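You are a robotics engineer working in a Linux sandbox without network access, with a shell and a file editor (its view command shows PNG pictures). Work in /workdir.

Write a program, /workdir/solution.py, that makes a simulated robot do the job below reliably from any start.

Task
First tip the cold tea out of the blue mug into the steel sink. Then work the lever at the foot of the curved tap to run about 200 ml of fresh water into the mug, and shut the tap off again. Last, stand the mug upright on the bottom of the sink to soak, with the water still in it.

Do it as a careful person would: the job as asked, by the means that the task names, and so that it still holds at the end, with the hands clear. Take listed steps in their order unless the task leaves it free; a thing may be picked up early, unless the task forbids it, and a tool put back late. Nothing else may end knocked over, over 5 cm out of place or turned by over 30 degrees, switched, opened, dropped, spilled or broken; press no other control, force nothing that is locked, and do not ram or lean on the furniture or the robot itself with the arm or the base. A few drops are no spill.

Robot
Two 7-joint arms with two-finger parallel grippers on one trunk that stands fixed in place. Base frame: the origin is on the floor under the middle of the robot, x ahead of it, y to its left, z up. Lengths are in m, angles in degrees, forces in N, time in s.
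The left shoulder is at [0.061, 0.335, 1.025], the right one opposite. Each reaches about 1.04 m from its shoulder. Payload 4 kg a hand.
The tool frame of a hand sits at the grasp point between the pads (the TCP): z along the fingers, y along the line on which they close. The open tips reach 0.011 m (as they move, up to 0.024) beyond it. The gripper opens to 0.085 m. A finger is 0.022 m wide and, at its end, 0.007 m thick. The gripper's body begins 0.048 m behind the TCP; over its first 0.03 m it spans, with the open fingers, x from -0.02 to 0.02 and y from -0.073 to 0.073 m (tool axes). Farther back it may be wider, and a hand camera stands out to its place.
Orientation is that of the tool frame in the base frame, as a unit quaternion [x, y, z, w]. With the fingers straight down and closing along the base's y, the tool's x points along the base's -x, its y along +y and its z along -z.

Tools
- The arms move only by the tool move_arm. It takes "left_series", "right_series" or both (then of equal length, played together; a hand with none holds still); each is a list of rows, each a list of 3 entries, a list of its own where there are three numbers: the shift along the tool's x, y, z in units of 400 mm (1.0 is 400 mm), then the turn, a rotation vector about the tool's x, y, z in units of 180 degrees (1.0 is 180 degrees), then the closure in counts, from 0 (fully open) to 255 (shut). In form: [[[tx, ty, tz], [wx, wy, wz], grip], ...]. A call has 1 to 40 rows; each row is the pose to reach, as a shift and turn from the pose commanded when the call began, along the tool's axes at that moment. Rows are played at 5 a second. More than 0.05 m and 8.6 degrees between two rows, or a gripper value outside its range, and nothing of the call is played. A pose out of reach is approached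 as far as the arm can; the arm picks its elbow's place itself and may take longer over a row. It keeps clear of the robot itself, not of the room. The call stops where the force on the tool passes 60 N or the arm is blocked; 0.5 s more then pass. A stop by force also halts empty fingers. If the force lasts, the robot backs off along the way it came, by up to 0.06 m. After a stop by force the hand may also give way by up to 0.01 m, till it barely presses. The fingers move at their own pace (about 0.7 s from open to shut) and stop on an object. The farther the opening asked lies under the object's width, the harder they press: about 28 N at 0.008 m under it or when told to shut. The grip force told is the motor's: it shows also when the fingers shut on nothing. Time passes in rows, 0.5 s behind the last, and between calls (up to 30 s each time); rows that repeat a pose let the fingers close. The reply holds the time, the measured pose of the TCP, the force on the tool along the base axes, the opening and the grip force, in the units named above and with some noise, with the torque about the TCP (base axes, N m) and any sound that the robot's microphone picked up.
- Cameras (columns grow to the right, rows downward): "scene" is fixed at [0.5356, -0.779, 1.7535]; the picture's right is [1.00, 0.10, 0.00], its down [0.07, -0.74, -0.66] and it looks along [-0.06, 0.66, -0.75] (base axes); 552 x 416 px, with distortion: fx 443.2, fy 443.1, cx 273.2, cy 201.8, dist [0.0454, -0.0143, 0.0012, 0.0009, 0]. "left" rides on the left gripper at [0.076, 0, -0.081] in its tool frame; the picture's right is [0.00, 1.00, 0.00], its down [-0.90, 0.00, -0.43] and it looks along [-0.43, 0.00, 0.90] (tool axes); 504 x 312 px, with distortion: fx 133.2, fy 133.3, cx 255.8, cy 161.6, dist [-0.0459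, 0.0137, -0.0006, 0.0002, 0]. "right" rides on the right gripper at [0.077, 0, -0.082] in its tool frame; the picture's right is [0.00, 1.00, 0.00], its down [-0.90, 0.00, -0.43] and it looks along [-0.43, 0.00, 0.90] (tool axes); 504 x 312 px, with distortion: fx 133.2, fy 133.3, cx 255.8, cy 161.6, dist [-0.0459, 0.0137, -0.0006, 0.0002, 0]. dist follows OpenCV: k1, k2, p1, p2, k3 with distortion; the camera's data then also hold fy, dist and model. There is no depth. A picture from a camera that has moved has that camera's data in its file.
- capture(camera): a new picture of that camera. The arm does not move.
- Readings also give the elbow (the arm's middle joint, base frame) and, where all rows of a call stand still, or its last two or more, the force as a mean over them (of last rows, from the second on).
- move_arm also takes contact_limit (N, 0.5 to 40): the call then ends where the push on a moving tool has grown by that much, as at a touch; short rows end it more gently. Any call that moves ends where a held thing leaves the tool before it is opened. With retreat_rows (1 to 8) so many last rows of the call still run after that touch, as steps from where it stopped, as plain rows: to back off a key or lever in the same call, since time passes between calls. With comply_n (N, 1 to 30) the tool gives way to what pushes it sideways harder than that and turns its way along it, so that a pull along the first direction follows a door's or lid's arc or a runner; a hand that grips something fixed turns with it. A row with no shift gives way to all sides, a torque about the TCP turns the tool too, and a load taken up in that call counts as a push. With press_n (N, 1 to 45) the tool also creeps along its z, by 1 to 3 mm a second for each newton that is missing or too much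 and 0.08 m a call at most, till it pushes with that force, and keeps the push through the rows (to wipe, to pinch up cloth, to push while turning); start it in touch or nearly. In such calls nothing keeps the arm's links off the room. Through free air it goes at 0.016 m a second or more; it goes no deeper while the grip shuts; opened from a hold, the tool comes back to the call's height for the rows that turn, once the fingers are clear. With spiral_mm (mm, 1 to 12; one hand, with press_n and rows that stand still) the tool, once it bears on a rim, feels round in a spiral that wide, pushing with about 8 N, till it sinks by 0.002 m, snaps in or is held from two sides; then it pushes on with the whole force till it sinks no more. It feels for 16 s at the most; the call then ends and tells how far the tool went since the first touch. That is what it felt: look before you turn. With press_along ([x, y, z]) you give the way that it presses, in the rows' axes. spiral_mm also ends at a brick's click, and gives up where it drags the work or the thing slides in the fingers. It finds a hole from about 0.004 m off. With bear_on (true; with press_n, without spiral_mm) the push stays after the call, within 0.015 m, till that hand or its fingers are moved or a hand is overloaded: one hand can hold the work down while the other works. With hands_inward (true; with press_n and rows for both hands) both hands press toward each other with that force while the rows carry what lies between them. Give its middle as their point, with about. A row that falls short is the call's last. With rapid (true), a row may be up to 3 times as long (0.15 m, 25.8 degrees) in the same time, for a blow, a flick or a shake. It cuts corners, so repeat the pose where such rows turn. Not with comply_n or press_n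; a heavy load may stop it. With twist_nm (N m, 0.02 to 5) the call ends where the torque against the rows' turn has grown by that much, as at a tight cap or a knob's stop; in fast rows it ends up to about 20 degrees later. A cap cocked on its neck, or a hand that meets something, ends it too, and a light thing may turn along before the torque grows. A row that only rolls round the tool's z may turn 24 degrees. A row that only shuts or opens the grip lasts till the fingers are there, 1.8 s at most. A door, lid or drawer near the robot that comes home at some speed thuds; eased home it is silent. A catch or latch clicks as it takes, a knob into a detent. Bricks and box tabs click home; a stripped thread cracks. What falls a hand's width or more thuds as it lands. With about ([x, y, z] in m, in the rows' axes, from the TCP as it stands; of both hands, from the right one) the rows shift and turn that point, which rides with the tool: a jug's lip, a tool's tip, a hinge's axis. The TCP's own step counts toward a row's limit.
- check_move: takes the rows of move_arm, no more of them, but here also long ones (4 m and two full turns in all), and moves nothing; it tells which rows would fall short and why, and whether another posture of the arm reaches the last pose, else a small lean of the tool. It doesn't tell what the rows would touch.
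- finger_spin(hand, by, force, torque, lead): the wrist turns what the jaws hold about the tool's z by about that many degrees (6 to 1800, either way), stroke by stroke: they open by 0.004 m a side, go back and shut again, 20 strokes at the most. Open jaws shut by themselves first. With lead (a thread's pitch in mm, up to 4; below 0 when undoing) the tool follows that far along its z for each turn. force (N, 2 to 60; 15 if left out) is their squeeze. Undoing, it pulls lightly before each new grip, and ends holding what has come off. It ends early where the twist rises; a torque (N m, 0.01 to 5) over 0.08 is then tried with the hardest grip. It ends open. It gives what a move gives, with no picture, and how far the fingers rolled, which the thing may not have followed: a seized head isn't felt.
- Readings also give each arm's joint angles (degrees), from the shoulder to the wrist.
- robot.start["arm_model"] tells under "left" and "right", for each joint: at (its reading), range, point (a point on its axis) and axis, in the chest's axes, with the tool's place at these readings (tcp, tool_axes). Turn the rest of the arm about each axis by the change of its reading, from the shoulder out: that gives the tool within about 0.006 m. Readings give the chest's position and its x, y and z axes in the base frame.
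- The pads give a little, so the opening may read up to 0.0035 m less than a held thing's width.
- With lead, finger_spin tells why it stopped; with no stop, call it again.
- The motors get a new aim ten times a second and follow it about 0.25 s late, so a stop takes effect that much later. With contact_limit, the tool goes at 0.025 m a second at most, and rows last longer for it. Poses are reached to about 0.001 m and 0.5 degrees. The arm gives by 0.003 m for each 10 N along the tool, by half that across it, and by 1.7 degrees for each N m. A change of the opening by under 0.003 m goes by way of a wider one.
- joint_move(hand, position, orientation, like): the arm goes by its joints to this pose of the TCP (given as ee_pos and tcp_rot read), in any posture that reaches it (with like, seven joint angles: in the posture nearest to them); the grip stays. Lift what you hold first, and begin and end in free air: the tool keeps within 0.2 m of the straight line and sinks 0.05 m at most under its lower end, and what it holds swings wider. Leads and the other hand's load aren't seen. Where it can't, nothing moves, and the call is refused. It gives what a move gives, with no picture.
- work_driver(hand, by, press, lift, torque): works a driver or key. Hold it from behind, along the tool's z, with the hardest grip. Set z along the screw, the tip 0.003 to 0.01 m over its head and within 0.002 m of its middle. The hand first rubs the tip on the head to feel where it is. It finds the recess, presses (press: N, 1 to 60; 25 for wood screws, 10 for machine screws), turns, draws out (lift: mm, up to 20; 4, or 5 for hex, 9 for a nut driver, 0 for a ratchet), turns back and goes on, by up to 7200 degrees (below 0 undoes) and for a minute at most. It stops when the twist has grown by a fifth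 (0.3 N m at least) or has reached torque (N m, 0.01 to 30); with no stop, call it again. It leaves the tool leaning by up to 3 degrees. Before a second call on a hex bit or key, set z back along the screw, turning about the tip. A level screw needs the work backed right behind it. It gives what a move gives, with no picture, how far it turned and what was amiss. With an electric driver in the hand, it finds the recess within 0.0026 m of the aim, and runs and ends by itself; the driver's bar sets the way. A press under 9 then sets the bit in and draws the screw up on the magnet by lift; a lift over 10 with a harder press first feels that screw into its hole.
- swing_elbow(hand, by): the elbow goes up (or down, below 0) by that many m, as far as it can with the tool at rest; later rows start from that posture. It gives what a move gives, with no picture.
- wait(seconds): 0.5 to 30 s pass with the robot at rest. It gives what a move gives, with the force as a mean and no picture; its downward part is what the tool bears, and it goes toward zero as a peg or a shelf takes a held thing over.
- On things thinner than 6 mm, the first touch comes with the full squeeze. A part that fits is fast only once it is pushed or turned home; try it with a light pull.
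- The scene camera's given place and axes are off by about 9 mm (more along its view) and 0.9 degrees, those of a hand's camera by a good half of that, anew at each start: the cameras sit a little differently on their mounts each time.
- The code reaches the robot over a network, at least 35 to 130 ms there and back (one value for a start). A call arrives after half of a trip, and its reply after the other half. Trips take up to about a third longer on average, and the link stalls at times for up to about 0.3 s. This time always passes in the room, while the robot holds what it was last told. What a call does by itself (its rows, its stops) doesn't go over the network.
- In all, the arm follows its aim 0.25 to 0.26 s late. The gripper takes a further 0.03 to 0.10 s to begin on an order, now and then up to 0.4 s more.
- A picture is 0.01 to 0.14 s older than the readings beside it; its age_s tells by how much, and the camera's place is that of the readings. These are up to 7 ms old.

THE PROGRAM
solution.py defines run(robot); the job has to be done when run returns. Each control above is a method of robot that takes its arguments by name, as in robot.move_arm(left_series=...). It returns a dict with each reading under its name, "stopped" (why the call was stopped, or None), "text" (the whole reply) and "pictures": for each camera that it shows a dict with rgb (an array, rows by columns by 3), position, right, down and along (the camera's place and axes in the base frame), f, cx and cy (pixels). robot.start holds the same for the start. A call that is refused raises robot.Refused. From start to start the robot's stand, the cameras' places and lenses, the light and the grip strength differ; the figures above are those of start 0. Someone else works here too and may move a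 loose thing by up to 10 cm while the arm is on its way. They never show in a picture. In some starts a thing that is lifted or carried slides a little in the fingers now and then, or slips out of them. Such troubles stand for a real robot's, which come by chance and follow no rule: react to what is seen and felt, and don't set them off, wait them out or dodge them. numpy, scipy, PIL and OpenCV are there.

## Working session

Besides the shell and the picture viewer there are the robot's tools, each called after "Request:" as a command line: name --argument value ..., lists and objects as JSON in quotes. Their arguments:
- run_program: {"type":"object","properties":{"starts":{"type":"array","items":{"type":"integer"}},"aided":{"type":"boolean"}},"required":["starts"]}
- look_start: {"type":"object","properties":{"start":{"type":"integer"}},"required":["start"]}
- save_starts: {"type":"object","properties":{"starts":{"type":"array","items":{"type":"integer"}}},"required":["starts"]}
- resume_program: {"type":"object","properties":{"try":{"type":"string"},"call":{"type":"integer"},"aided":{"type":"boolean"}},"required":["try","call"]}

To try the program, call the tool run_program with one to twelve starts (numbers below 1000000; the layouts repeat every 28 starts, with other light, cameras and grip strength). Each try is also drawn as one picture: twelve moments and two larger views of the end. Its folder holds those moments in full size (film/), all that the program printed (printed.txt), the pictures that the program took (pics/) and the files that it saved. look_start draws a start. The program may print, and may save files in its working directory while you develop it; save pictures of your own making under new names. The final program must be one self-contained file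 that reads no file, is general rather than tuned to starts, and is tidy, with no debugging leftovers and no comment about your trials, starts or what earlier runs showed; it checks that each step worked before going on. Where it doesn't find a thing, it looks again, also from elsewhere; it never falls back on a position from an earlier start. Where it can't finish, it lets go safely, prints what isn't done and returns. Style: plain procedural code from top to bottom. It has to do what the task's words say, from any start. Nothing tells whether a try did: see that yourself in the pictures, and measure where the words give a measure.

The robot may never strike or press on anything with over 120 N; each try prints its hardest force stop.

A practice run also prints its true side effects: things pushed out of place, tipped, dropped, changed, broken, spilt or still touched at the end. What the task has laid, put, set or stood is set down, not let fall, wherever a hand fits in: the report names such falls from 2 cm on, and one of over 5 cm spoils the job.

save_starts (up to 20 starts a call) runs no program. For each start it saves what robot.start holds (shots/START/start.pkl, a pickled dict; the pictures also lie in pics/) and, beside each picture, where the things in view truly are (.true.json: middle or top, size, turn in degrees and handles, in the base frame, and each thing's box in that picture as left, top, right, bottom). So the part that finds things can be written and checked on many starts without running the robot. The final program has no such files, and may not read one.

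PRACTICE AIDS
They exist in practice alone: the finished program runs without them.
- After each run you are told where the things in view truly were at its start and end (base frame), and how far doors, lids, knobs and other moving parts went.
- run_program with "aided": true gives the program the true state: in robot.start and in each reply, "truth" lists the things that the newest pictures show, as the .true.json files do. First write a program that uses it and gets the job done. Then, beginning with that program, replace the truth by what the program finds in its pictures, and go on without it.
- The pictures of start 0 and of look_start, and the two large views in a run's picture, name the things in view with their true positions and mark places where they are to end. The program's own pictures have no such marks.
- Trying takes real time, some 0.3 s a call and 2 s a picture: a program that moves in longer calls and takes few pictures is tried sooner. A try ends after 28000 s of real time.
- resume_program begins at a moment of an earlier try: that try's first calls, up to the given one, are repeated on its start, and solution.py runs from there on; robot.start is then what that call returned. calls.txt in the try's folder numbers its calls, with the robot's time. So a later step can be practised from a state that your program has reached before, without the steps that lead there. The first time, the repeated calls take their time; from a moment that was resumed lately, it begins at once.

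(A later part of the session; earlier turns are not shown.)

View /workdir/runs/011_start39/film.png

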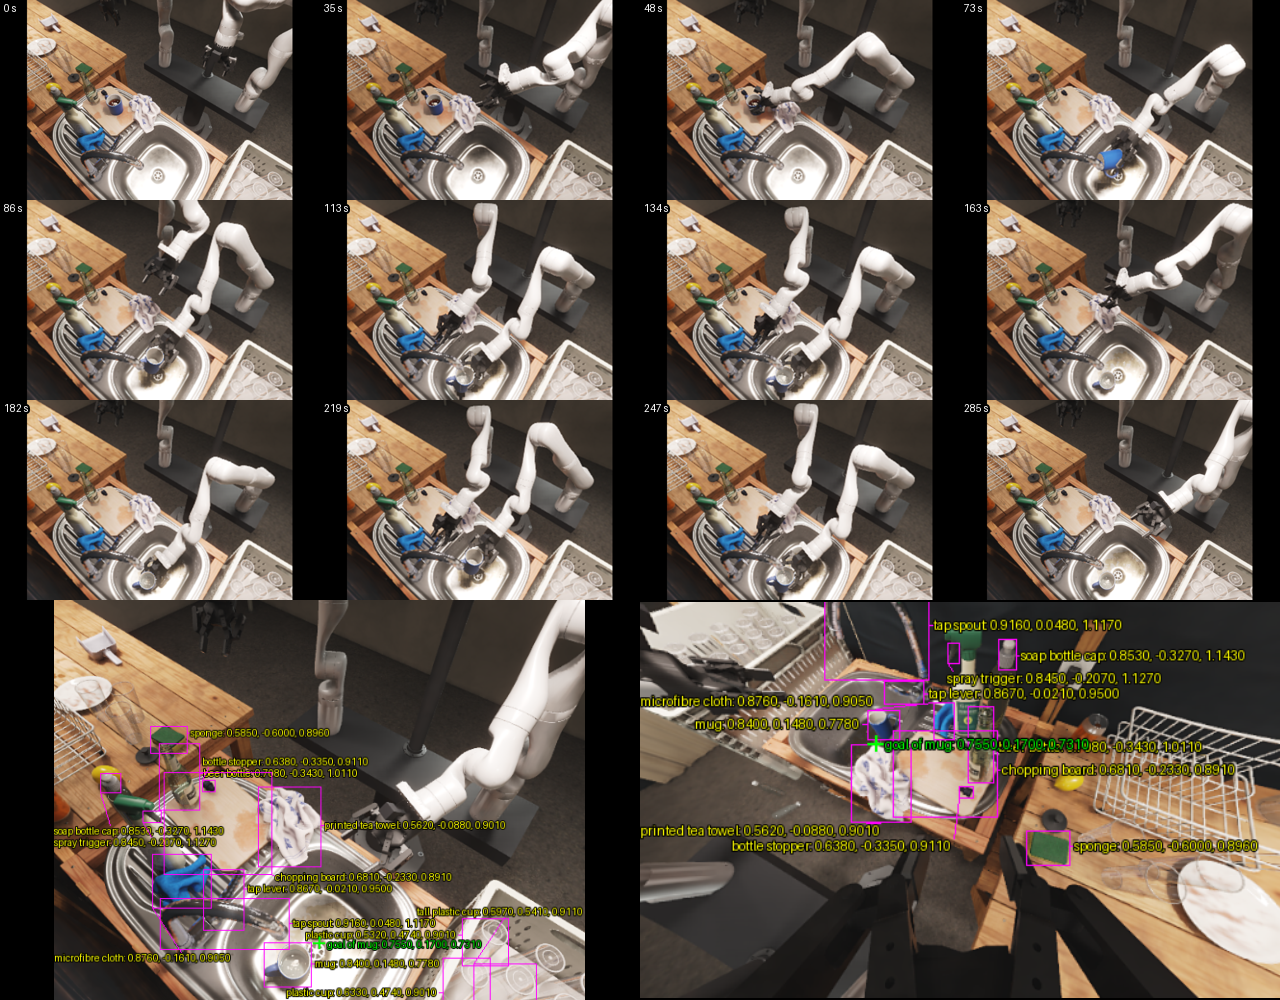

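```bash
cd /workdir && ls dev && wc -l dev/main.py dev/debug.py && cat dev/debug.py && sed -n 1,330p dev/main.py
```

```text
cam.py
data.py
debug.py
force1.py
head.py
kin.py
main.py
mounts.pkl
outlet.py
pads.py
percept.py
shape.py
shape2.py
sheet.py
vis.py
  645 dev/main.py
   41 dev/debug.py
  686 total


# ---- debug tail
import functools, pickle
_LOG = open("log.txt", "w")
def _fmt(x):
    if isinstance(x, dict): return "pic"
    if isinstance(x, Rotation): return "rot" + str(x.as_euler("ZYZ", degrees=True).round(1) - [0, 90, 180])
    if isinstance(x, (list, tuple)): return "(" + ", ".join(_fmt(y) for y in x) + ")"
    if isinstance(x, (np.ndarray, float, np.floating)): return np.array2string(np.asarray(x), precision=4, suppress_small=True, max_line_width=200)
    return str(x)
def _log(*a): print("%6.1f" % readings.get("time_s", 0), *a, file=_LOG, flush=True)
def _wrap(name):
    f = globals()[name]
    def g(*a, **k):
        r = f(*a, **k); _log(name, "->", _fmt(r)); return r
    globals()[name] = g
for _n in "fit find_stream search_mug handle_azimuth inspect_mug grasp_mug take_lever fill weigh".split(): _wrap(_n)
_PICS = []
_look = look
def look(robot, hand):
    p = _look(robot, hand)
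    _PICS.append(dict({k: v for k, v in p.items() if k not in ("light", "white", "blue", "brown", "glaze")}, time=readings["time_s"]))
    return p
class _Spy:
    def __init__(s, r): s.r = r; s.start = r.start; s.Refused = r.Refused; s.n = 0
    def __getattr__(s, n):
        def g(**k):
            r = getattr(s.r, n)(**k); s.n += 1
            h = k.get("hand") or ("right" if "right_series" in k else "left")
            if n == "capture":
                t = [(x["name"], x.get("centre"), x.get("yaw"), x.get("tilt")) for x in r.get("truth", []) if x["name"] == "mug"]
                _log("#%d" % s.n, "capture", k["camera"], t, [{a: b for a, b in x.items() if a in ("value", "angle", "opened", "at")} for x in r.get("truth", []) if "lever" in x["name"]])
            elif n != "wait":
                _log("#%d" % s.n, n, h, r[h + "_ee_pos"], "F", r[h + "_force"], "M", r[h + "_moment"], r[h + "_opening"], [round(j) for j in r[h + "_joint angles"]], r["stopped"] or "", [l for l in r["text"].split("\n") if "sound" in l or "heard" in l] or "")
            return r
        return g
_run = run
def run(robot):
    try: _run(_Spy(robot))
    finally: pickle.dump(_PICS, open("pics.pkl", "wb"))
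"""Tip the tea into the sink, run 200 ml of water into the mug, and stand the mug in the sink.

The left hand holds the mug and weighs it; the right hand works the tap's lever.
Things are found by fitting their outlines to the edges in the hand cameras' pictures.
Lengths are in m, angles in degrees, forces in N.
"""
import cv2
import numpy as np
from scipy.ndimage import map_coordinates
from scipy.optimize import least_squares
from scipy.spatial.transform import Rotation

UP = np.array([0.0, 0.0, 1.0])

# The inner face of an open finger's pad, in the tool's frame.
PAD = np.array([[0.011, 0.0425, -0.024], [0.011, 0.0425, 0.011],
                [-0.011, 0.0425, 0.011], [-0.011, 0.0425, -0.024]])

# Where each hand stands to survey the room ahead: position, heading and the arm's posture.
LOOKOUTS = {"left": ([0.47, 0.08, 1.22], 0, [20, -10, 0, 110, 20, 40, -40]),
            "right": ([0.45, -0.42, 1.24], 25, [0, -10, 0, 110, 0, 40, 0])}
# With the wrist bent this way the left elbow stays high while the hand rolls over to pour.
POURING_POSTURE = [15, 25, 5, 85, 120, -55, -95]
LEVER_POSTURE = [25, 10, -10, 90, 45, 50, -60]

# The sink unit's shape in its own frame: origin in the middle of the flange, x to the tap, y to the bowl.
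FLANGE = np.array([0.2442, 0.4025, 0.0])
BOARD_TOP, BOWL_BOTTOM = 0.016, -0.152
POUR_SPOT = np.array([-0.005, 0.173, 0.077])
SOAK_SPOT = np.array([0.060, 0.182, BOWL_BOTTOM])
LEVER_PIVOT = np.array([0.133, 0.0, 0.048])
LEVER_END = np.array([0.035, 0.007, 0.132])
ARCH_FOOT = np.array([0.186, 0.005, 0.193])
ARCH_RADIUS, PIPE_RADIUS = 0.097, 0.009
STREAM_REACH, FILL_DROP = 0.212, 0.122

# The mug's shape; points of the handle are given outward and upward from the middle of the rim.
MUG_RADIUS, MUG_FOOT, MUG_HEIGHT = 0.038, 0.033, 0.095
MUG_HANDLE = np.array([[0.055, -0.013], [0.068, -0.022], [0.072, -0.040], [0.064, -0.058]])
GRIP_DEPTH, GRIP_PITCH, LIFT = 0.026, 36, 0.075

WATER_ML, ML_PER_NEWTON = 200, 102
AFTERFLOW_S = 1.7
OPEN, NARROW, SHUT = 0, 100, 255

readings = {}
commanded = {}
closure = {"left": OPEN, "right": OPEN}
mounts = {"left": np.zeros(6), "right": np.zeros(6)}


# Geometry

def unit(azimuth):
    a = np.radians(azimuth)
    return np.stack([np.cos(a), np.sin(a), 0 * a], -1)


def azimuth_of(vector):
    return np.degrees(np.arctan2(vector[..., 1], vector[..., 0]))


def grid(*ranges):
    return np.stack(np.meshgrid(*ranges, indexing="ij"), -1).reshape(-1, len(ranges))


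def aim(heading, pitch, roll=0.0):
    """The tool pointing along heading and down by pitch; at roll 0 its camera is on top."""
    return Rotation.from_euler("ZYZ", [heading, 90 + pitch, 180 + roll], degrees=True)


def on_sink(sink, points):
    """Points of the sink's frame in the base frame; sink is x, y, z and yaw."""
    return np.asarray(points) @ Rotation.from_euler("z", sink[3], degrees=True).as_matrix().T + sink[:3]


def sink_pose(sink, point, heading, pitch, roll=0.0):
    return on_sink(sink, point), aim(heading + sink[3], pitch, roll)


def in_bowl(sink, point):
    return (point - sink[:3]) @ unit(sink[3] + 90) > 0.06


def backed(target, distance):
    """The pose that lies so far behind the target along the fingers."""
    return target[0] - distance * target[1].apply(UP), target[1]


def raised(target, height):
    return target[0] + height * UP, target[1]


def grasp_pose(rim, heading):
    return rim - GRIP_DEPTH * UP - 0.003 * unit(heading), aim(heading, GRIP_PITCH)


def chain(corners, pieces=1):
    """A line as pairs of close points, each of which marks a place on an edge and its direction."""
    a, b = corners[..., :-1, None, :], corners[..., 1:, None, :]
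    t = (np.arange(pieces)[:, None] + 0.5) / pieces
    pairs = np.stack([a + t * (b - a), a + (t + 0.01) * (b - a)], -2)
    return pairs.reshape(corners.shape[:-2] + (-1, 2, 3))


# Moving and feeling

def check(condition, trouble):
    if not condition:
        raise RuntimeError(trouble)


def pose(hand):
    return np.array(readings[hand + "_ee_pos"]), Rotation.from_quat(readings[hand + "_tcp_rot"])


def note(reply, hand, goal):
    """Keep the readings and the pose from which the hand's next rows will count."""
    readings.update(reply)
    reached = not reply["stopped"] and np.linalg.norm(pose(hand)[0] - goal[0]) < 0.008
    commanded[hand] = goal if reached else pose(hand)
    return reached


def move(robot, hand, way, step=0.04, turn=7.5, **options):
    """Go through the poses in straight lines; returns whether the hand got to the last one."""
    position, rotation = commanded[hand]
    path = []
    for goal, facing in way:
        swing = (rotation.inv() * facing).as_rotvec()
        count = int(max(np.linalg.norm(goal - position) / step, np.degrees(np.linalg.norm(swing)) / turn)) + 1
        path += [(position + t * (goal - position), rotation * Rotation.from_rotvec(t * swing))
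                 for t in np.arange(1, count + 1) / count]
        position, rotation = goal, facing
    for first in range(0, len(path), 40):
        position, rotation = commanded[hand]
        part = path[first:first + 40]
        rows = [[(rotation.inv().apply(p - position) / 0.4).tolist(),
                 ((rotation.inv() * r).as_rotvec() / np.pi).tolist(), closure[hand]] for p, r in part]
        if not note(robot.move_arm(**{hand + "_series": rows}, **options), hand, part[-1]):
            return False
    return True


def travel(robot, hand, way, **options):
    check(move(robot, hand, way, **options), readings["stopped"] or "the %s hand fell short" % hand)


def jump(robot, hand, target, posture):
    reply = robot.joint_move(hand=hand, position=target[0].tolist(),
                             orientation=target[1].as_quat().tolist(), like=posture)
    check(note(reply, hand, target), reply["stopped"] or "the %s hand fell short" % hand)


def go_to_lookout(robot, hand, shift=(0, 0, 0)):
    position, heading, posture = LOOKOUTS[hand]
    jump(robot, hand, (np.add(position, shift), aim(heading, 45)), posture)


def grip(robot, hand, counts, rows=3, **options):
    closure[hand] = counts
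    still = [[[0, 0, 0], [0, 0, 0], counts]] * rows
    note(robot.move_arm(**{hand + "_series": still}, **options), hand, commanded[hand])


def holds_mug():
    return closure["left"] == SHUT and abs(readings["left_opening"] - 2 * MUG_RADIUS) < 0.007


def weigh(robot, seconds):
    """What the left hand bears, as so many ml of water."""
    readings.update(robot.wait(seconds=seconds))
    check(holds_mug(), "the mug is no longer in the hand")
    return -readings["left_mean force"][2] * ML_PER_NEWTON


# Seeing

def prepare(pic, hand):
    """Add the hand's pose and the colour channels in which edges are sought."""
    r, g, b = np.moveaxis(cv2.GaussianBlur(pic["rgb"].astype("float32"), (0, 0), 0.7), 2, 0)
    total = r + g + b + 60
    tcp, rotation = pose(hand)
    return dict(pic, hand=hand, tcp=tcp, rotation=rotation, light=np.maximum(np.maximum(r, g), b),
                white=np.log(np.minimum(np.minimum(r, g), b) + 25), blue=3 * (b - r) / total,
                brown=np.clip(4 * (r - b) / total, 0, 1),
                glaze=np.clip(6 * np.minimum(b - r, 2 * (b + r - 2 * g)) / total, 0, 1))


def mounted(pic, mount):
    """The picture with its camera shifted along its own axes and turned about the grasp point."""
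    axes = np.array([pic["right"], pic["down"], pic["along"]])
    turn = Rotation.from_rotvec(mount[3:] @ axes)
    eye = pic["tcp"] + turn.apply(pic["position"] + mount[:3] @ axes - pic["tcp"])
    return dict(pic, axes=turn.apply(axes), eye=eye)


def look(robot, hand):
    grip(robot, hand, closure[hand], rows=1)
    return mounted(prepare(robot.capture(camera=hand)["pictures"][hand], hand), mounts[hand])


def project(pic, points):
    q = (points - pic["eye"]) @ pic["axes"].T
    depth = np.maximum(q[..., 2], 0.01)
    x, y = np.clip(q[..., 0] / depth, -3, 3), np.clip(q[..., 1] / depth, -3, 3)
    k1, k2, p1, p2, k3 = pic["dist"]
    r2 = x * x + y * y
    gain = 1 + r2 * (k1 + r2 * (k2 + r2 * k3))
    u = pic["f"] * (x * gain + 2 * p1 * x * y + p2 * (r2 + 2 * x * x)) + pic["cx"]
    v = pic["fy"] * (y * gain + p1 * (r2 + 2 * y * y) + 2 * p2 * x * y) + pic["cy"]
    return np.stack([u, v], -1)


def sample(image, uv):
    return map_coordinates(image, [uv[..., 1], uv[..., 0]], order=1, cval=np.nan)


def flatten(pic, edges):
    """The edges' pixels and their normals, which point to the left of their direction."""
    uv = project(pic, edges)
    along = uv[..., 1, :] - uv[..., 0, :]
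    normal = np.stack([along[..., 1], -along[..., 0]], -1)
    return uv[..., 0, :], normal / np.maximum(np.linalg.norm(normal, axis=-1, keepdims=True), 1e-9)


def contrast(pic, channel, edges, gap):
    """The mean rise of a channel across the edges, from gap pixels before to gap pixels behind."""
    uv, normal = flatten(pic, edges)
    rise = sample(pic[channel], uv + gap * normal) - sample(pic[channel], uv - gap * normal)
    return np.nan_to_num(rise).clip(-0.5, 0.5).mean(-1)


def seek(pic, channel, edges, reach):
    """For each edge, the steepest rise of a channel within reach pixels along its normal."""
    uv, normal = flatten(pic, edges)
    steps = np.arange(-reach - 1, reach + 1.01, 0.5)
    profile = sample(pic[channel], uv[:, None] + steps[:, None] * normal[:, None])
    rise = np.nan_to_num(profile[:, 2:] - profile[:, :-2])
    best = np.argmax(rise[:, 1:-1], 1) + 1
    a, b, c = (rise[np.arange(len(uv)), best + k] for k in (-1, 0, 1))
    found = (b >= a) & (b >= c) & (b > 0.04) & np.isfinite(profile).all(1)
    shift = steps[best + 1] + 0.25 * (a - c) / np.minimum(a - 2 * b + c, -1e-9) * found
    return uv + shift[:, None] * normal, normal, found


def fit(model, guess, reaches, stiffness=0.001):
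    """Lay model(values), a list of (picture, channel, edges), on the pictures' edges.

    Returns the values and the share of the edges that found a match.
    """
    values = np.array(guess, float)
    for reach in reaches:
        seen = [seek(*part, reach) for part in model(values)]

        def misfit(v):
            gaps = [((project(pic, edges[:, 0]) - uv) * normal).sum(1)[found]
                    for (pic, _, edges), (uv, normal, found) in zip(model(v), seen)]
            return np.r_[np.tanh(np.concatenate(gaps) / (0.6 * reach)), (v - guess) * stiffness]

        result = least_squares(misfit, values, x_scale="jac", max_nfev=20)
        values = result.x
    return values, np.sum(np.abs(result.fun[:-len(values)]) < 0.7) / sum(len(s[2]) for s in seen)


def calibrate(hand, pics):
    """Find how far a camera sits off its given place from where it sees the open fingers' pads."""
    pic = mounted(pics[-1], np.zeros(6))
    pic["still"] = np.log(np.mean([p["light"] for p in pics], 0) + 10)
    pads = np.concatenate([chain(PAD * [1, -1, 1], 14), chain(PAD[::-1], 14)])
    edges = pads @ pic["rotation"].as_matrix().T + pic["tcp"]
    across = np.arange(-0.018, 0.0181, 0.0015)
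    shifts = grid(across, across, np.arange(-0.024, 0.0241, 0.003))
    scores = contrast(pic, "still", edges - (shifts @ pic["axes"])[:, None, None], 1.5)
    shift, match = fit(lambda v: [(pic, "still", edges - v @ pic["axes"])], shifts[scores.argmax()], (3, 2, 2))
    if match > 0.6:
        mounts[hand][:3] = shift
    return match > 0.6


def flange_edges(count):
    rays = unit(np.linspace(360, 0, count + 1))
    return chain(rays * FLANGE / (rays ** 4).sum(1, keepdims=True) ** 0.25)


def search_sink(pics):
    """The place where the outline of the steel flange stands out best against its wooden stand."""
    pics = [mounted(pic, mounts[pic["hand"]]) for pic in pics]
    places = grid(np.arange(0.55, 1.05, 0.015), np.arange(-0.3, 0.25, 0.015), np.arange(0.82, 0.95, 0.02))
    guesses = []
    for yaw in range(-12, 13, 4):
        edges = on_sink([0, 0, 0, yaw], flange_edges(36)) + places[:, None, None]
        scores = sum(contrast(pic, "brown", edges, 3) for pic in pics)
        guesses.append((scores.max(), [*places[scores.argmax()], yaw]))
    return max(guesses)[1]


def fit_sink(pics, guess):
    """Fit the sink to all pictures, and with it each camera's small turn on its mount."""
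    edges = flange_edges(120)
    turns = {"left": slice(4, 7), "right": slice(7, 10)}

    def model(v):
        return [(mounted(pic, np.r_[mounts[pic["hand"]][:3], v[turns[pic["hand"]]]]), "brown", on_sink(v, edges))
                for pic in pics]

    values, match = fit(model, np.r_[guess, np.zeros(6)], (5, 3, 2, 2), np.repeat([0.001, 80], [4, 6]))
    for hand in mounts:
        mounts[hand][3:] = values[turns[hand]]
    return values[:4], match


def find_stream(pics, sink):
    """The point in the stream's way at which the mug is filled, from the swivel of the arched spout."""
    swivels = np.arange(105, 146, 0.5)
    bend = np.radians(np.linspace(20, 165, 25))[:, None]
    arches = on_sink(sink, ARCH_FOOT + ARCH_RADIUS * ((1 - np.cos(bend)) * unit(swivels)[:, None] + np.sin(bend) * UP))
    scores = 0
    for pic in pics:
        side = np.cross(np.gradient(arches, axis=1), arches - pic["eye"])
        side *= PIPE_RADIUS / np.linalg.norm(side, axis=-1, keepdims=True)
        edges = np.concatenate([chain((arches + side)[:, ::-1]), chain(arches - side)], 1)
        scores = scores + contrast(pic, "white", edges, 2) / len(pics)
    if scores.max() < 0.1:
        return None
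    return ARCH_FOOT + STREAM_REACH * unit(swivels[scores.argmax()]) - FILL_DROP * UP


def wall_edges(pic, rims):
    """The outline of the blue wall of upright mugs that have their rims' middles at these points."""
```

```bash
cd /workdir && sed -n 330,700p dev/main.py
```

```text
    """The outline of the blue wall of upright mugs that have their rims' middles at these points."""
    rims = rims[:, None]
    sight = pic["eye"] - rims
    half = np.degrees(np.arccos(np.minimum(MUG_RADIUS / np.linalg.norm(sight[..., :2], axis=-1), 1)))
    arc = unit(azimuth_of(sight) + half * np.linspace(-1, 1, 7))
    top, foot = rims + MUG_RADIUS * arc, rims + MUG_FOOT * arc - MUG_HEIGHT * UP
    return np.concatenate([chain(top[:, ::-1]), chain(np.stack([top[:, 0], foot[:, 0]], 1), 3),
                           chain(foot), chain(np.stack([foot[:, -1], top[:, -1]], 1), 3)], 1)


def ring(rims, radius, count, tilt=Rotation.identity()):
    return chain(rims[..., None, :] + radius * tilt.apply(unit(np.linspace(0, 360, count + 1))))


def search_mug(pic, places):
    """Of these places for its rim, the one at which an upright blue mug shows best, or None."""
    gap = 0.008 * pic["f"] / np.linalg.norm(places - pic["eye"], axis=1)[:, None, None]
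    wall = wall_edges(pic, places)
    scores = (2 * contrast(pic, "glaze", wall, gap) + contrast(pic, "blue", wall, gap)
              + contrast(pic, "white", ring(places, MUG_RADIUS, 12), gap))
    return places[scores.argmax()] if scores.max() > 0.7 else None


def fit_rim(pic, places, tilt=Rotation.identity()):
    """The middle of the mug's white rim, sought around these places from close by, or None."""
    radius = MUG_RADIUS + 0.6 * np.linalg.norm(places.mean(0) - pic["eye"]) / pic["f"]

    def model(rims):
        return [(pic, "white", ring(rims, radius, 48, tilt)), (pic, "blue", ring(rims, radius + 0.001, 48, tilt))]

    scores = sum(contrast(*part, 2) for part in model(places))
    rim, match = fit(model, places[scores.argmax()], (4, 3, 2))
    return rim if match > 0.4 else None


def around(point, span, height, step):
    across = np.arange(-span, span + 1e-6, step)
    return point + grid(across, across, np.arange(-height, height + 1e-6, step))


def handle_azimuth(pics, rim):
    """The side on which the handle shows as blue beside the mug's body, or hides behind it."""
    sides = np.arange(-180, 180, 5)
    handles = rim + unit(sides)[:, None] * MUG_HANDLE[:, :1] + UP * MUG_HANDLE[:, 1:]
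    circle = ring(rim, MUG_RADIUS + 0.003, 24)[:, 0]
    scores = 0
    for pic in pics:
        body = np.zeros_like(pic["glaze"])
        outline = project(pic, np.r_[circle, circle - MUG_HEIGHT * UP])
        cv2.fillConvexPoly(body, cv2.convexHull(outline.round().astype("int32")), 1)
        evidence = (cv2.dilate(pic["glaze"], np.ones((3, 3))) - 0.15) * (1 - body)
        scores = scores + np.nan_to_num(sample(evidence, project(pic, handles))).sum(1)
    return sides[np.argmax(scores + np.roll(scores, 1) + np.roll(scores, -1))]


def inspect_mug(robot):
    """Look into the held mug; returns its rim's middle in the tool's frame and whether tea shows in it."""
    pic = look(robot, "left")
    check(holds_mug(), "the mug is no longer in the hand")
    tilt = pic["rotation"] * aim(0, GRIP_PITCH).inv()
    rim = fit_rim(pic, pic["tcp"] + tilt.apply(around(0.02 * UP, 0.016, 0.016, 0.002)), tilt)
    check(rim is not None, "the mug's rim is not to be seen in the hand")
    check((rim - pic["tcp"]) @ tilt.apply(UP) > 0.006, "the mug has slid too far down in the fingers")
    disc = around(np.zeros(3), 0.03, 0, 0.001)
    opening = rim + tilt.apply(disc[np.linalg.norm(disc, axis=1) < 0.03])
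    tea = np.mean(sample(pic["brown"], project(pic, opening)) > 0.65) > 0.01
    return pic["rotation"].inv().apply(rim - pic["tcp"]), tea


# The steps

def survey(robot):
    """Find the sink's pose, and the stream's place in the sink's frame."""
    seen = {hand: [prepare(robot.start["pictures"][hand], hand)] for hand in LOOKOUTS}
    for shift in ([0, 0, 0], [-0.04, 0.08, 0.05], [-0.04, -0.08, 0.05]):
        for hand in ("right", "left"):
            go_to_lookout(robot, hand, shift)
            seen[hand].append(look(robot, hand))
        if not all([calibrate(hand, seen[hand]) for hand in seen]):
            continue
        views = [pics[-1] for pics in seen.values()]
        sink, match = fit_sink(views, search_sink(views))
        if match < 0.5:
            continue
        hover(robot, sink)
        views.append(look(robot, "left"))
        sink, _ = fit_sink(views, sink)
        stream = find_stream([mounted(pic, mounts[pic["hand"]]) for pic in views], sink)
        if stream is not None:
            return sink, stream
    raise RuntimeError("no sink with a spout over its bowl is to be seen")


def hover(robot, sink):
    jump(robot, "left", sink_pose(sink, [-0.167, 0.076, 0.287], -62, 40), POURING_POSTURE)


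def way_into_bowl(sink):
    return [sink_pose(sink, [-0.087, 0.075, 0.16], -65, GRIP_PITCH), sink_pose(sink, [-0.046, 0.134, 0.09], -50, 28)]


def find_mug(robot, sink):
    """Look over the drainer, then into the bowl; returns the mug's rim and its handle's side."""
    drainer = grid(np.arange(-0.25, 0.25, 0.006), np.arange(-0.42, 0.04, 0.006), [BOARD_TOP + MUG_HEIGHT])
    bowl = grid(np.arange(-0.14, 0.14, 0.006), np.arange(0.08, 0.31, 0.006), [BOWL_BOTTOM + MUG_HEIGHT])
    into_bowl = way_into_bowl(sink) + [sink_pose(sink, [-0.03, 0.185, 0.07], -12, 24)]
    for way, places in (([sink_pose(sink, [-0.15, 0.0, 0.23], -65, 40)], drainer),
                        ([sink_pose(sink, [-0.12, 0.10, 0.22], -75, 34)], drainer), (into_bowl, bowl)):
        travel(robot, "left", way)
        pic = look(robot, "left")
        rim = search_mug(pic, on_sink(sink, places))
        if rim is not None:
            return rim, handle_azimuth([pic, look(robot, "right")], rim)
    raise RuntimeError("no upright blue mug is to be seen")


def grasp_mug(robot, sink):
    """Grip the mug's body from the side away from its handle; returns the hand's pose on it."""
    rim, handle = find_mug(robot, sink)
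    usual = sink[3] + (-12 if in_bowl(sink, rim) else -65)
    turn = (handle - usual + 180) % 360 - 180
    heading = usual + np.clip(turn - np.clip(turn, -40, 40), -25, 35)
    travel(robot, "left", [backed(grasp_pose(rim, heading), 0.09)])
    for span, distances in ((0.021, [0.06]), (0.003, [0.05, 0])):
        rim = fit_rim(look(robot, "left"), around(rim, span, span, 0.003))
        check(rim is not None, "the mug is no longer where it was seen")
        travel(robot, "left", [backed(grasp_pose(rim, heading), d) for d in distances], contact_limit=4)
    grip(robot, "left", SHUT)
    check(holds_mug(), "the fingers did not close on the mug's body")
    return grasp_pose(rim, heading)


def carry_to_bowl(robot, sink, spot):
    """Lift the mug and bring it over the bowl, on the near side of the lever."""
    travel(robot, "left", [raised(spot, LIFT)], step=0.015)
    inspect_mug(robot)
    gate = [sink_pose(sink, [-0.10, -0.05, 0.165], -65, GRIP_PITCH)] + way_into_bowl(sink)
    way = [] if in_bowl(sink, spot[0]) else gate
    travel(robot, "left", way + [sink_pose(sink, POUR_SPOT, -5, 26)], step=0.025, turn=5)


def tip_out(robot, sink):
    """Roll the mug over above the bowl until no tea shows in it."""
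    for _ in range(3):
        inspect_mug(robot)
        for roll, turn in ((-45, 6), (-105, 3), (-150, 6)):
            travel(robot, "left", [sink_pose(sink, POUR_SPOT, -5, 22, roll)], turn=turn)
        weigh(robot, 3)
        travel(robot, "left", [sink_pose(sink, POUR_SPOT, -5, 22)])
        _, tea = inspect_mug(robot)
        if not tea:
            return
    raise RuntimeError("there is still tea in the mug")


def lever_pose(sink, home, angle):
    """The hand's pose on the lever when that is opened by the angle."""
    pivot = on_sink(sink, LEVER_PIVOT)
    swing = Rotation.from_rotvec(np.radians(angle) * unit(sink[3] - 90))
    return pivot + swing.apply(home[0] - pivot), swing * home[1]


def take_lever(robot, sink):
    """Grip the lever's end by its sides; returns the hand's pose on the shut lever."""
    point, facing = sink_pose(sink, LEVER_END, 0, 40)
    target = point, facing * Rotation.from_euler("x", -5, degrees=True)
    jump(robot, "right", backed(target, 0.27), LEVER_POSTURE)
    closure["right"] = NARROW
    travel(robot, "right", [backed(target, 0.06)])
    travel(robot, "right", [target], contact_limit=5)
    grip(robot, "right", SHUT, rows=5, comply_n=3)
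    commanded["right"] = pose("right")
    check(0.012 < readings["right_opening"] < 0.03, "the lever is not between the fingers")
    return pose("right")


def shut_tap(robot, sink, home):
    """Bring the lever back and press it lightly against its stop."""
    move(robot, "right", [lever_pose(sink, home, 0)], step=0.008)
    for force in (8, 12):
        move(robot, "right", [lever_pose(sink, home, -5)], step=0.001, contact_limit=force)
        if (pose("right")[0] - home[0]) @ home[1].apply([1, 0, 0]) > -0.001:
            return
    raise RuntimeError("the tap's lever does not go back to its stop")


def run_water(robot, sink, home, angle, before, wanted):
    """Open the lever until the mug's rising weight says that the wanted amount will be in, and shut it."""
    try:
        travel(robot, "right", [lever_pose(sink, home, angle)], step=0.008)
        opened = readings["time_s"]
        times, gains, to_go = [], [], np.inf
        while to_go > 0.5:
            seconds = 1 if to_go > 2.7 else max(to_go - 0.6, 0.5)
            gains.append(weigh(robot, seconds) - before)
            elapsed = readings["time_s"] - opened
            times.append(elapsed - seconds / 2)
            flow = max(np.dot(times, gains) / np.dot(times, times), 0.1)
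            if len(times) > 1:
                to_go = wanted / flow - elapsed - AFTERFLOW_S
            if elapsed > 6 and flow < 3:
                break
    finally:
        shut_tap(robot, sink, home)


def leave_lever(robot):
    if closure["right"] != OPEN:
        grip(robot, "right", NARROW)
        travel(robot, "right", [backed(commanded["right"], 0.06)], step=0.015)
        travel(robot, "right", [backed(commanded["right"], 0.21)])
        closure["right"] = OPEN
        go_to_lookout(robot, "right")


def fill(robot, sink, stream):
    """Hold the mug in the stream's way, leaning back to keep the camera dry; returns the ml run into it."""
    home = take_lever(robot, sink)
    point, facing = sink_pose(sink, stream, -15, 22)
    rim, _ = inspect_mug(robot)
    travel(robot, "left", [(point - facing.apply(rim), facing)], step=0.025)
    dry = weigh(robot, 10)
    water = 0
    for extra in range(3):
        angle = 6 + 2 * extra if water < WATER_ML / 2 else 4
        run_water(robot, sink, home, angle, dry + water, WATER_ML - water)
        weigh(robot, 0.5)
        water = weigh(robot, 8) - dry
        if water > 0.9 * WATER_ML:
            break
    leave_lever(robot)
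    check(0.85 * WATER_ML < water < 1.16 * WATER_ML, "the mug holds about %.0f ml" % water)
    return water


def put_down(robot, spot):
    """Lower the mug until it is borne, then let go and draw the fingers back."""
    travel(robot, "left", [raised(spot, LIFT), raised(spot, 0.035)], step=0.02, turn=4)
    arrived = move(robot, "left", [raised(spot, -0.02)], step=0.003, contact_limit=4)
    check(holds_mug(), "the mug is no longer in the hand")
    check(not arrived, "the mug met nothing to stand on")
    release(robot)


def release(robot):
    grip(robot, "left", OPEN)
    travel(robot, "left", [backed(commanded["left"], 0.09)], step=0.015)


def withdraw(robot, sink):
    """Bring the empty left hand up, clear of the sink and what stands on it."""
    if in_bowl(sink, commanded["left"][0]):
        travel(robot, "left", [sink_pose(sink, [-0.08, 0.19, 0.08], -12, 28),
                               sink_pose(sink, [-0.14, 0.19, 0.20], -25, 24)])
    else:
        travel(robot, "left", [sink_pose(sink, [-0.15, 0.0, 0.23], -65, 40)], step=0.025)


def let_go(robot, sink, spot):
    """After a trouble: take the right hand back, stand the mug on the spot and take the left hand back."""
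    try:
        leave_lever(robot)
    finally:
        if holds_mug():
            put_down(robot, spot)
        else:
            release(robot)
        withdraw(robot, sink)


def run(robot):
    troubles = (RuntimeError, robot.Refused)
    steps = ["tipping out the tea", "running the water into the mug", "standing the mug in the sink"]
    readings.update(robot.start)
    commanded.update(left=pose("left"), right=pose("right"))
    try:
        sink, stream = survey(robot)
    except troubles as trouble:
        print("Not done: %s, because %s." % (", ".join(steps), trouble))
        return
    soak_rim = on_sink(sink, SOAK_SPOT + MUG_HEIGHT * UP)
    soak_spot = grasp_pose(soak_rim, sink[3] - 12)

    done = 0
    for attempt in range(6):
        spot = None
        try:
            if attempt:
                hover(robot, sink)
            spot = grasp_mug(robot, sink)
            carry_to_bowl(robot, sink, spot)
            spot = soak_spot
            tip_out(robot, sink)
            done = 1
            water = fill(robot, sink, stream)
            done = 2
            inspect_mug(robot)
            put_down(robot, spot)
            check(fit_rim(look(robot, "left"), around(soak_rim, 0.021, 0.009, 0.003)) is not None,
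                  "the mug is not to be seen upright on the sink's bottom")
            done = 3
            withdraw(robot, sink)
        except troubles as trouble:
            print("Trouble: %s." % trouble)
            try:
                let_go(robot, sink, spot)
            except troubles as worse:
                print("Stopping: %s." % worse)
                break
        if done == 3:
            break

    if done == 3:
        print("Done: the tap is shut and the mug stands in the sink with about %.0f ml of water." % water)
    else:
        print("Not done: %s." % ", ".join(steps[done:]))
```

```bash
cd /workdir && cat dev/main.py dev/debug.py > solution.py && python3 -c "import ast;ast.parse(open('solution.py').read())" && tail -3 solution.py
```

```text
def run(robot):
    try: _run(_Spy(robot))
    finally: pickle.dump(_PICS, open("pics.pkl", "wb"))
```

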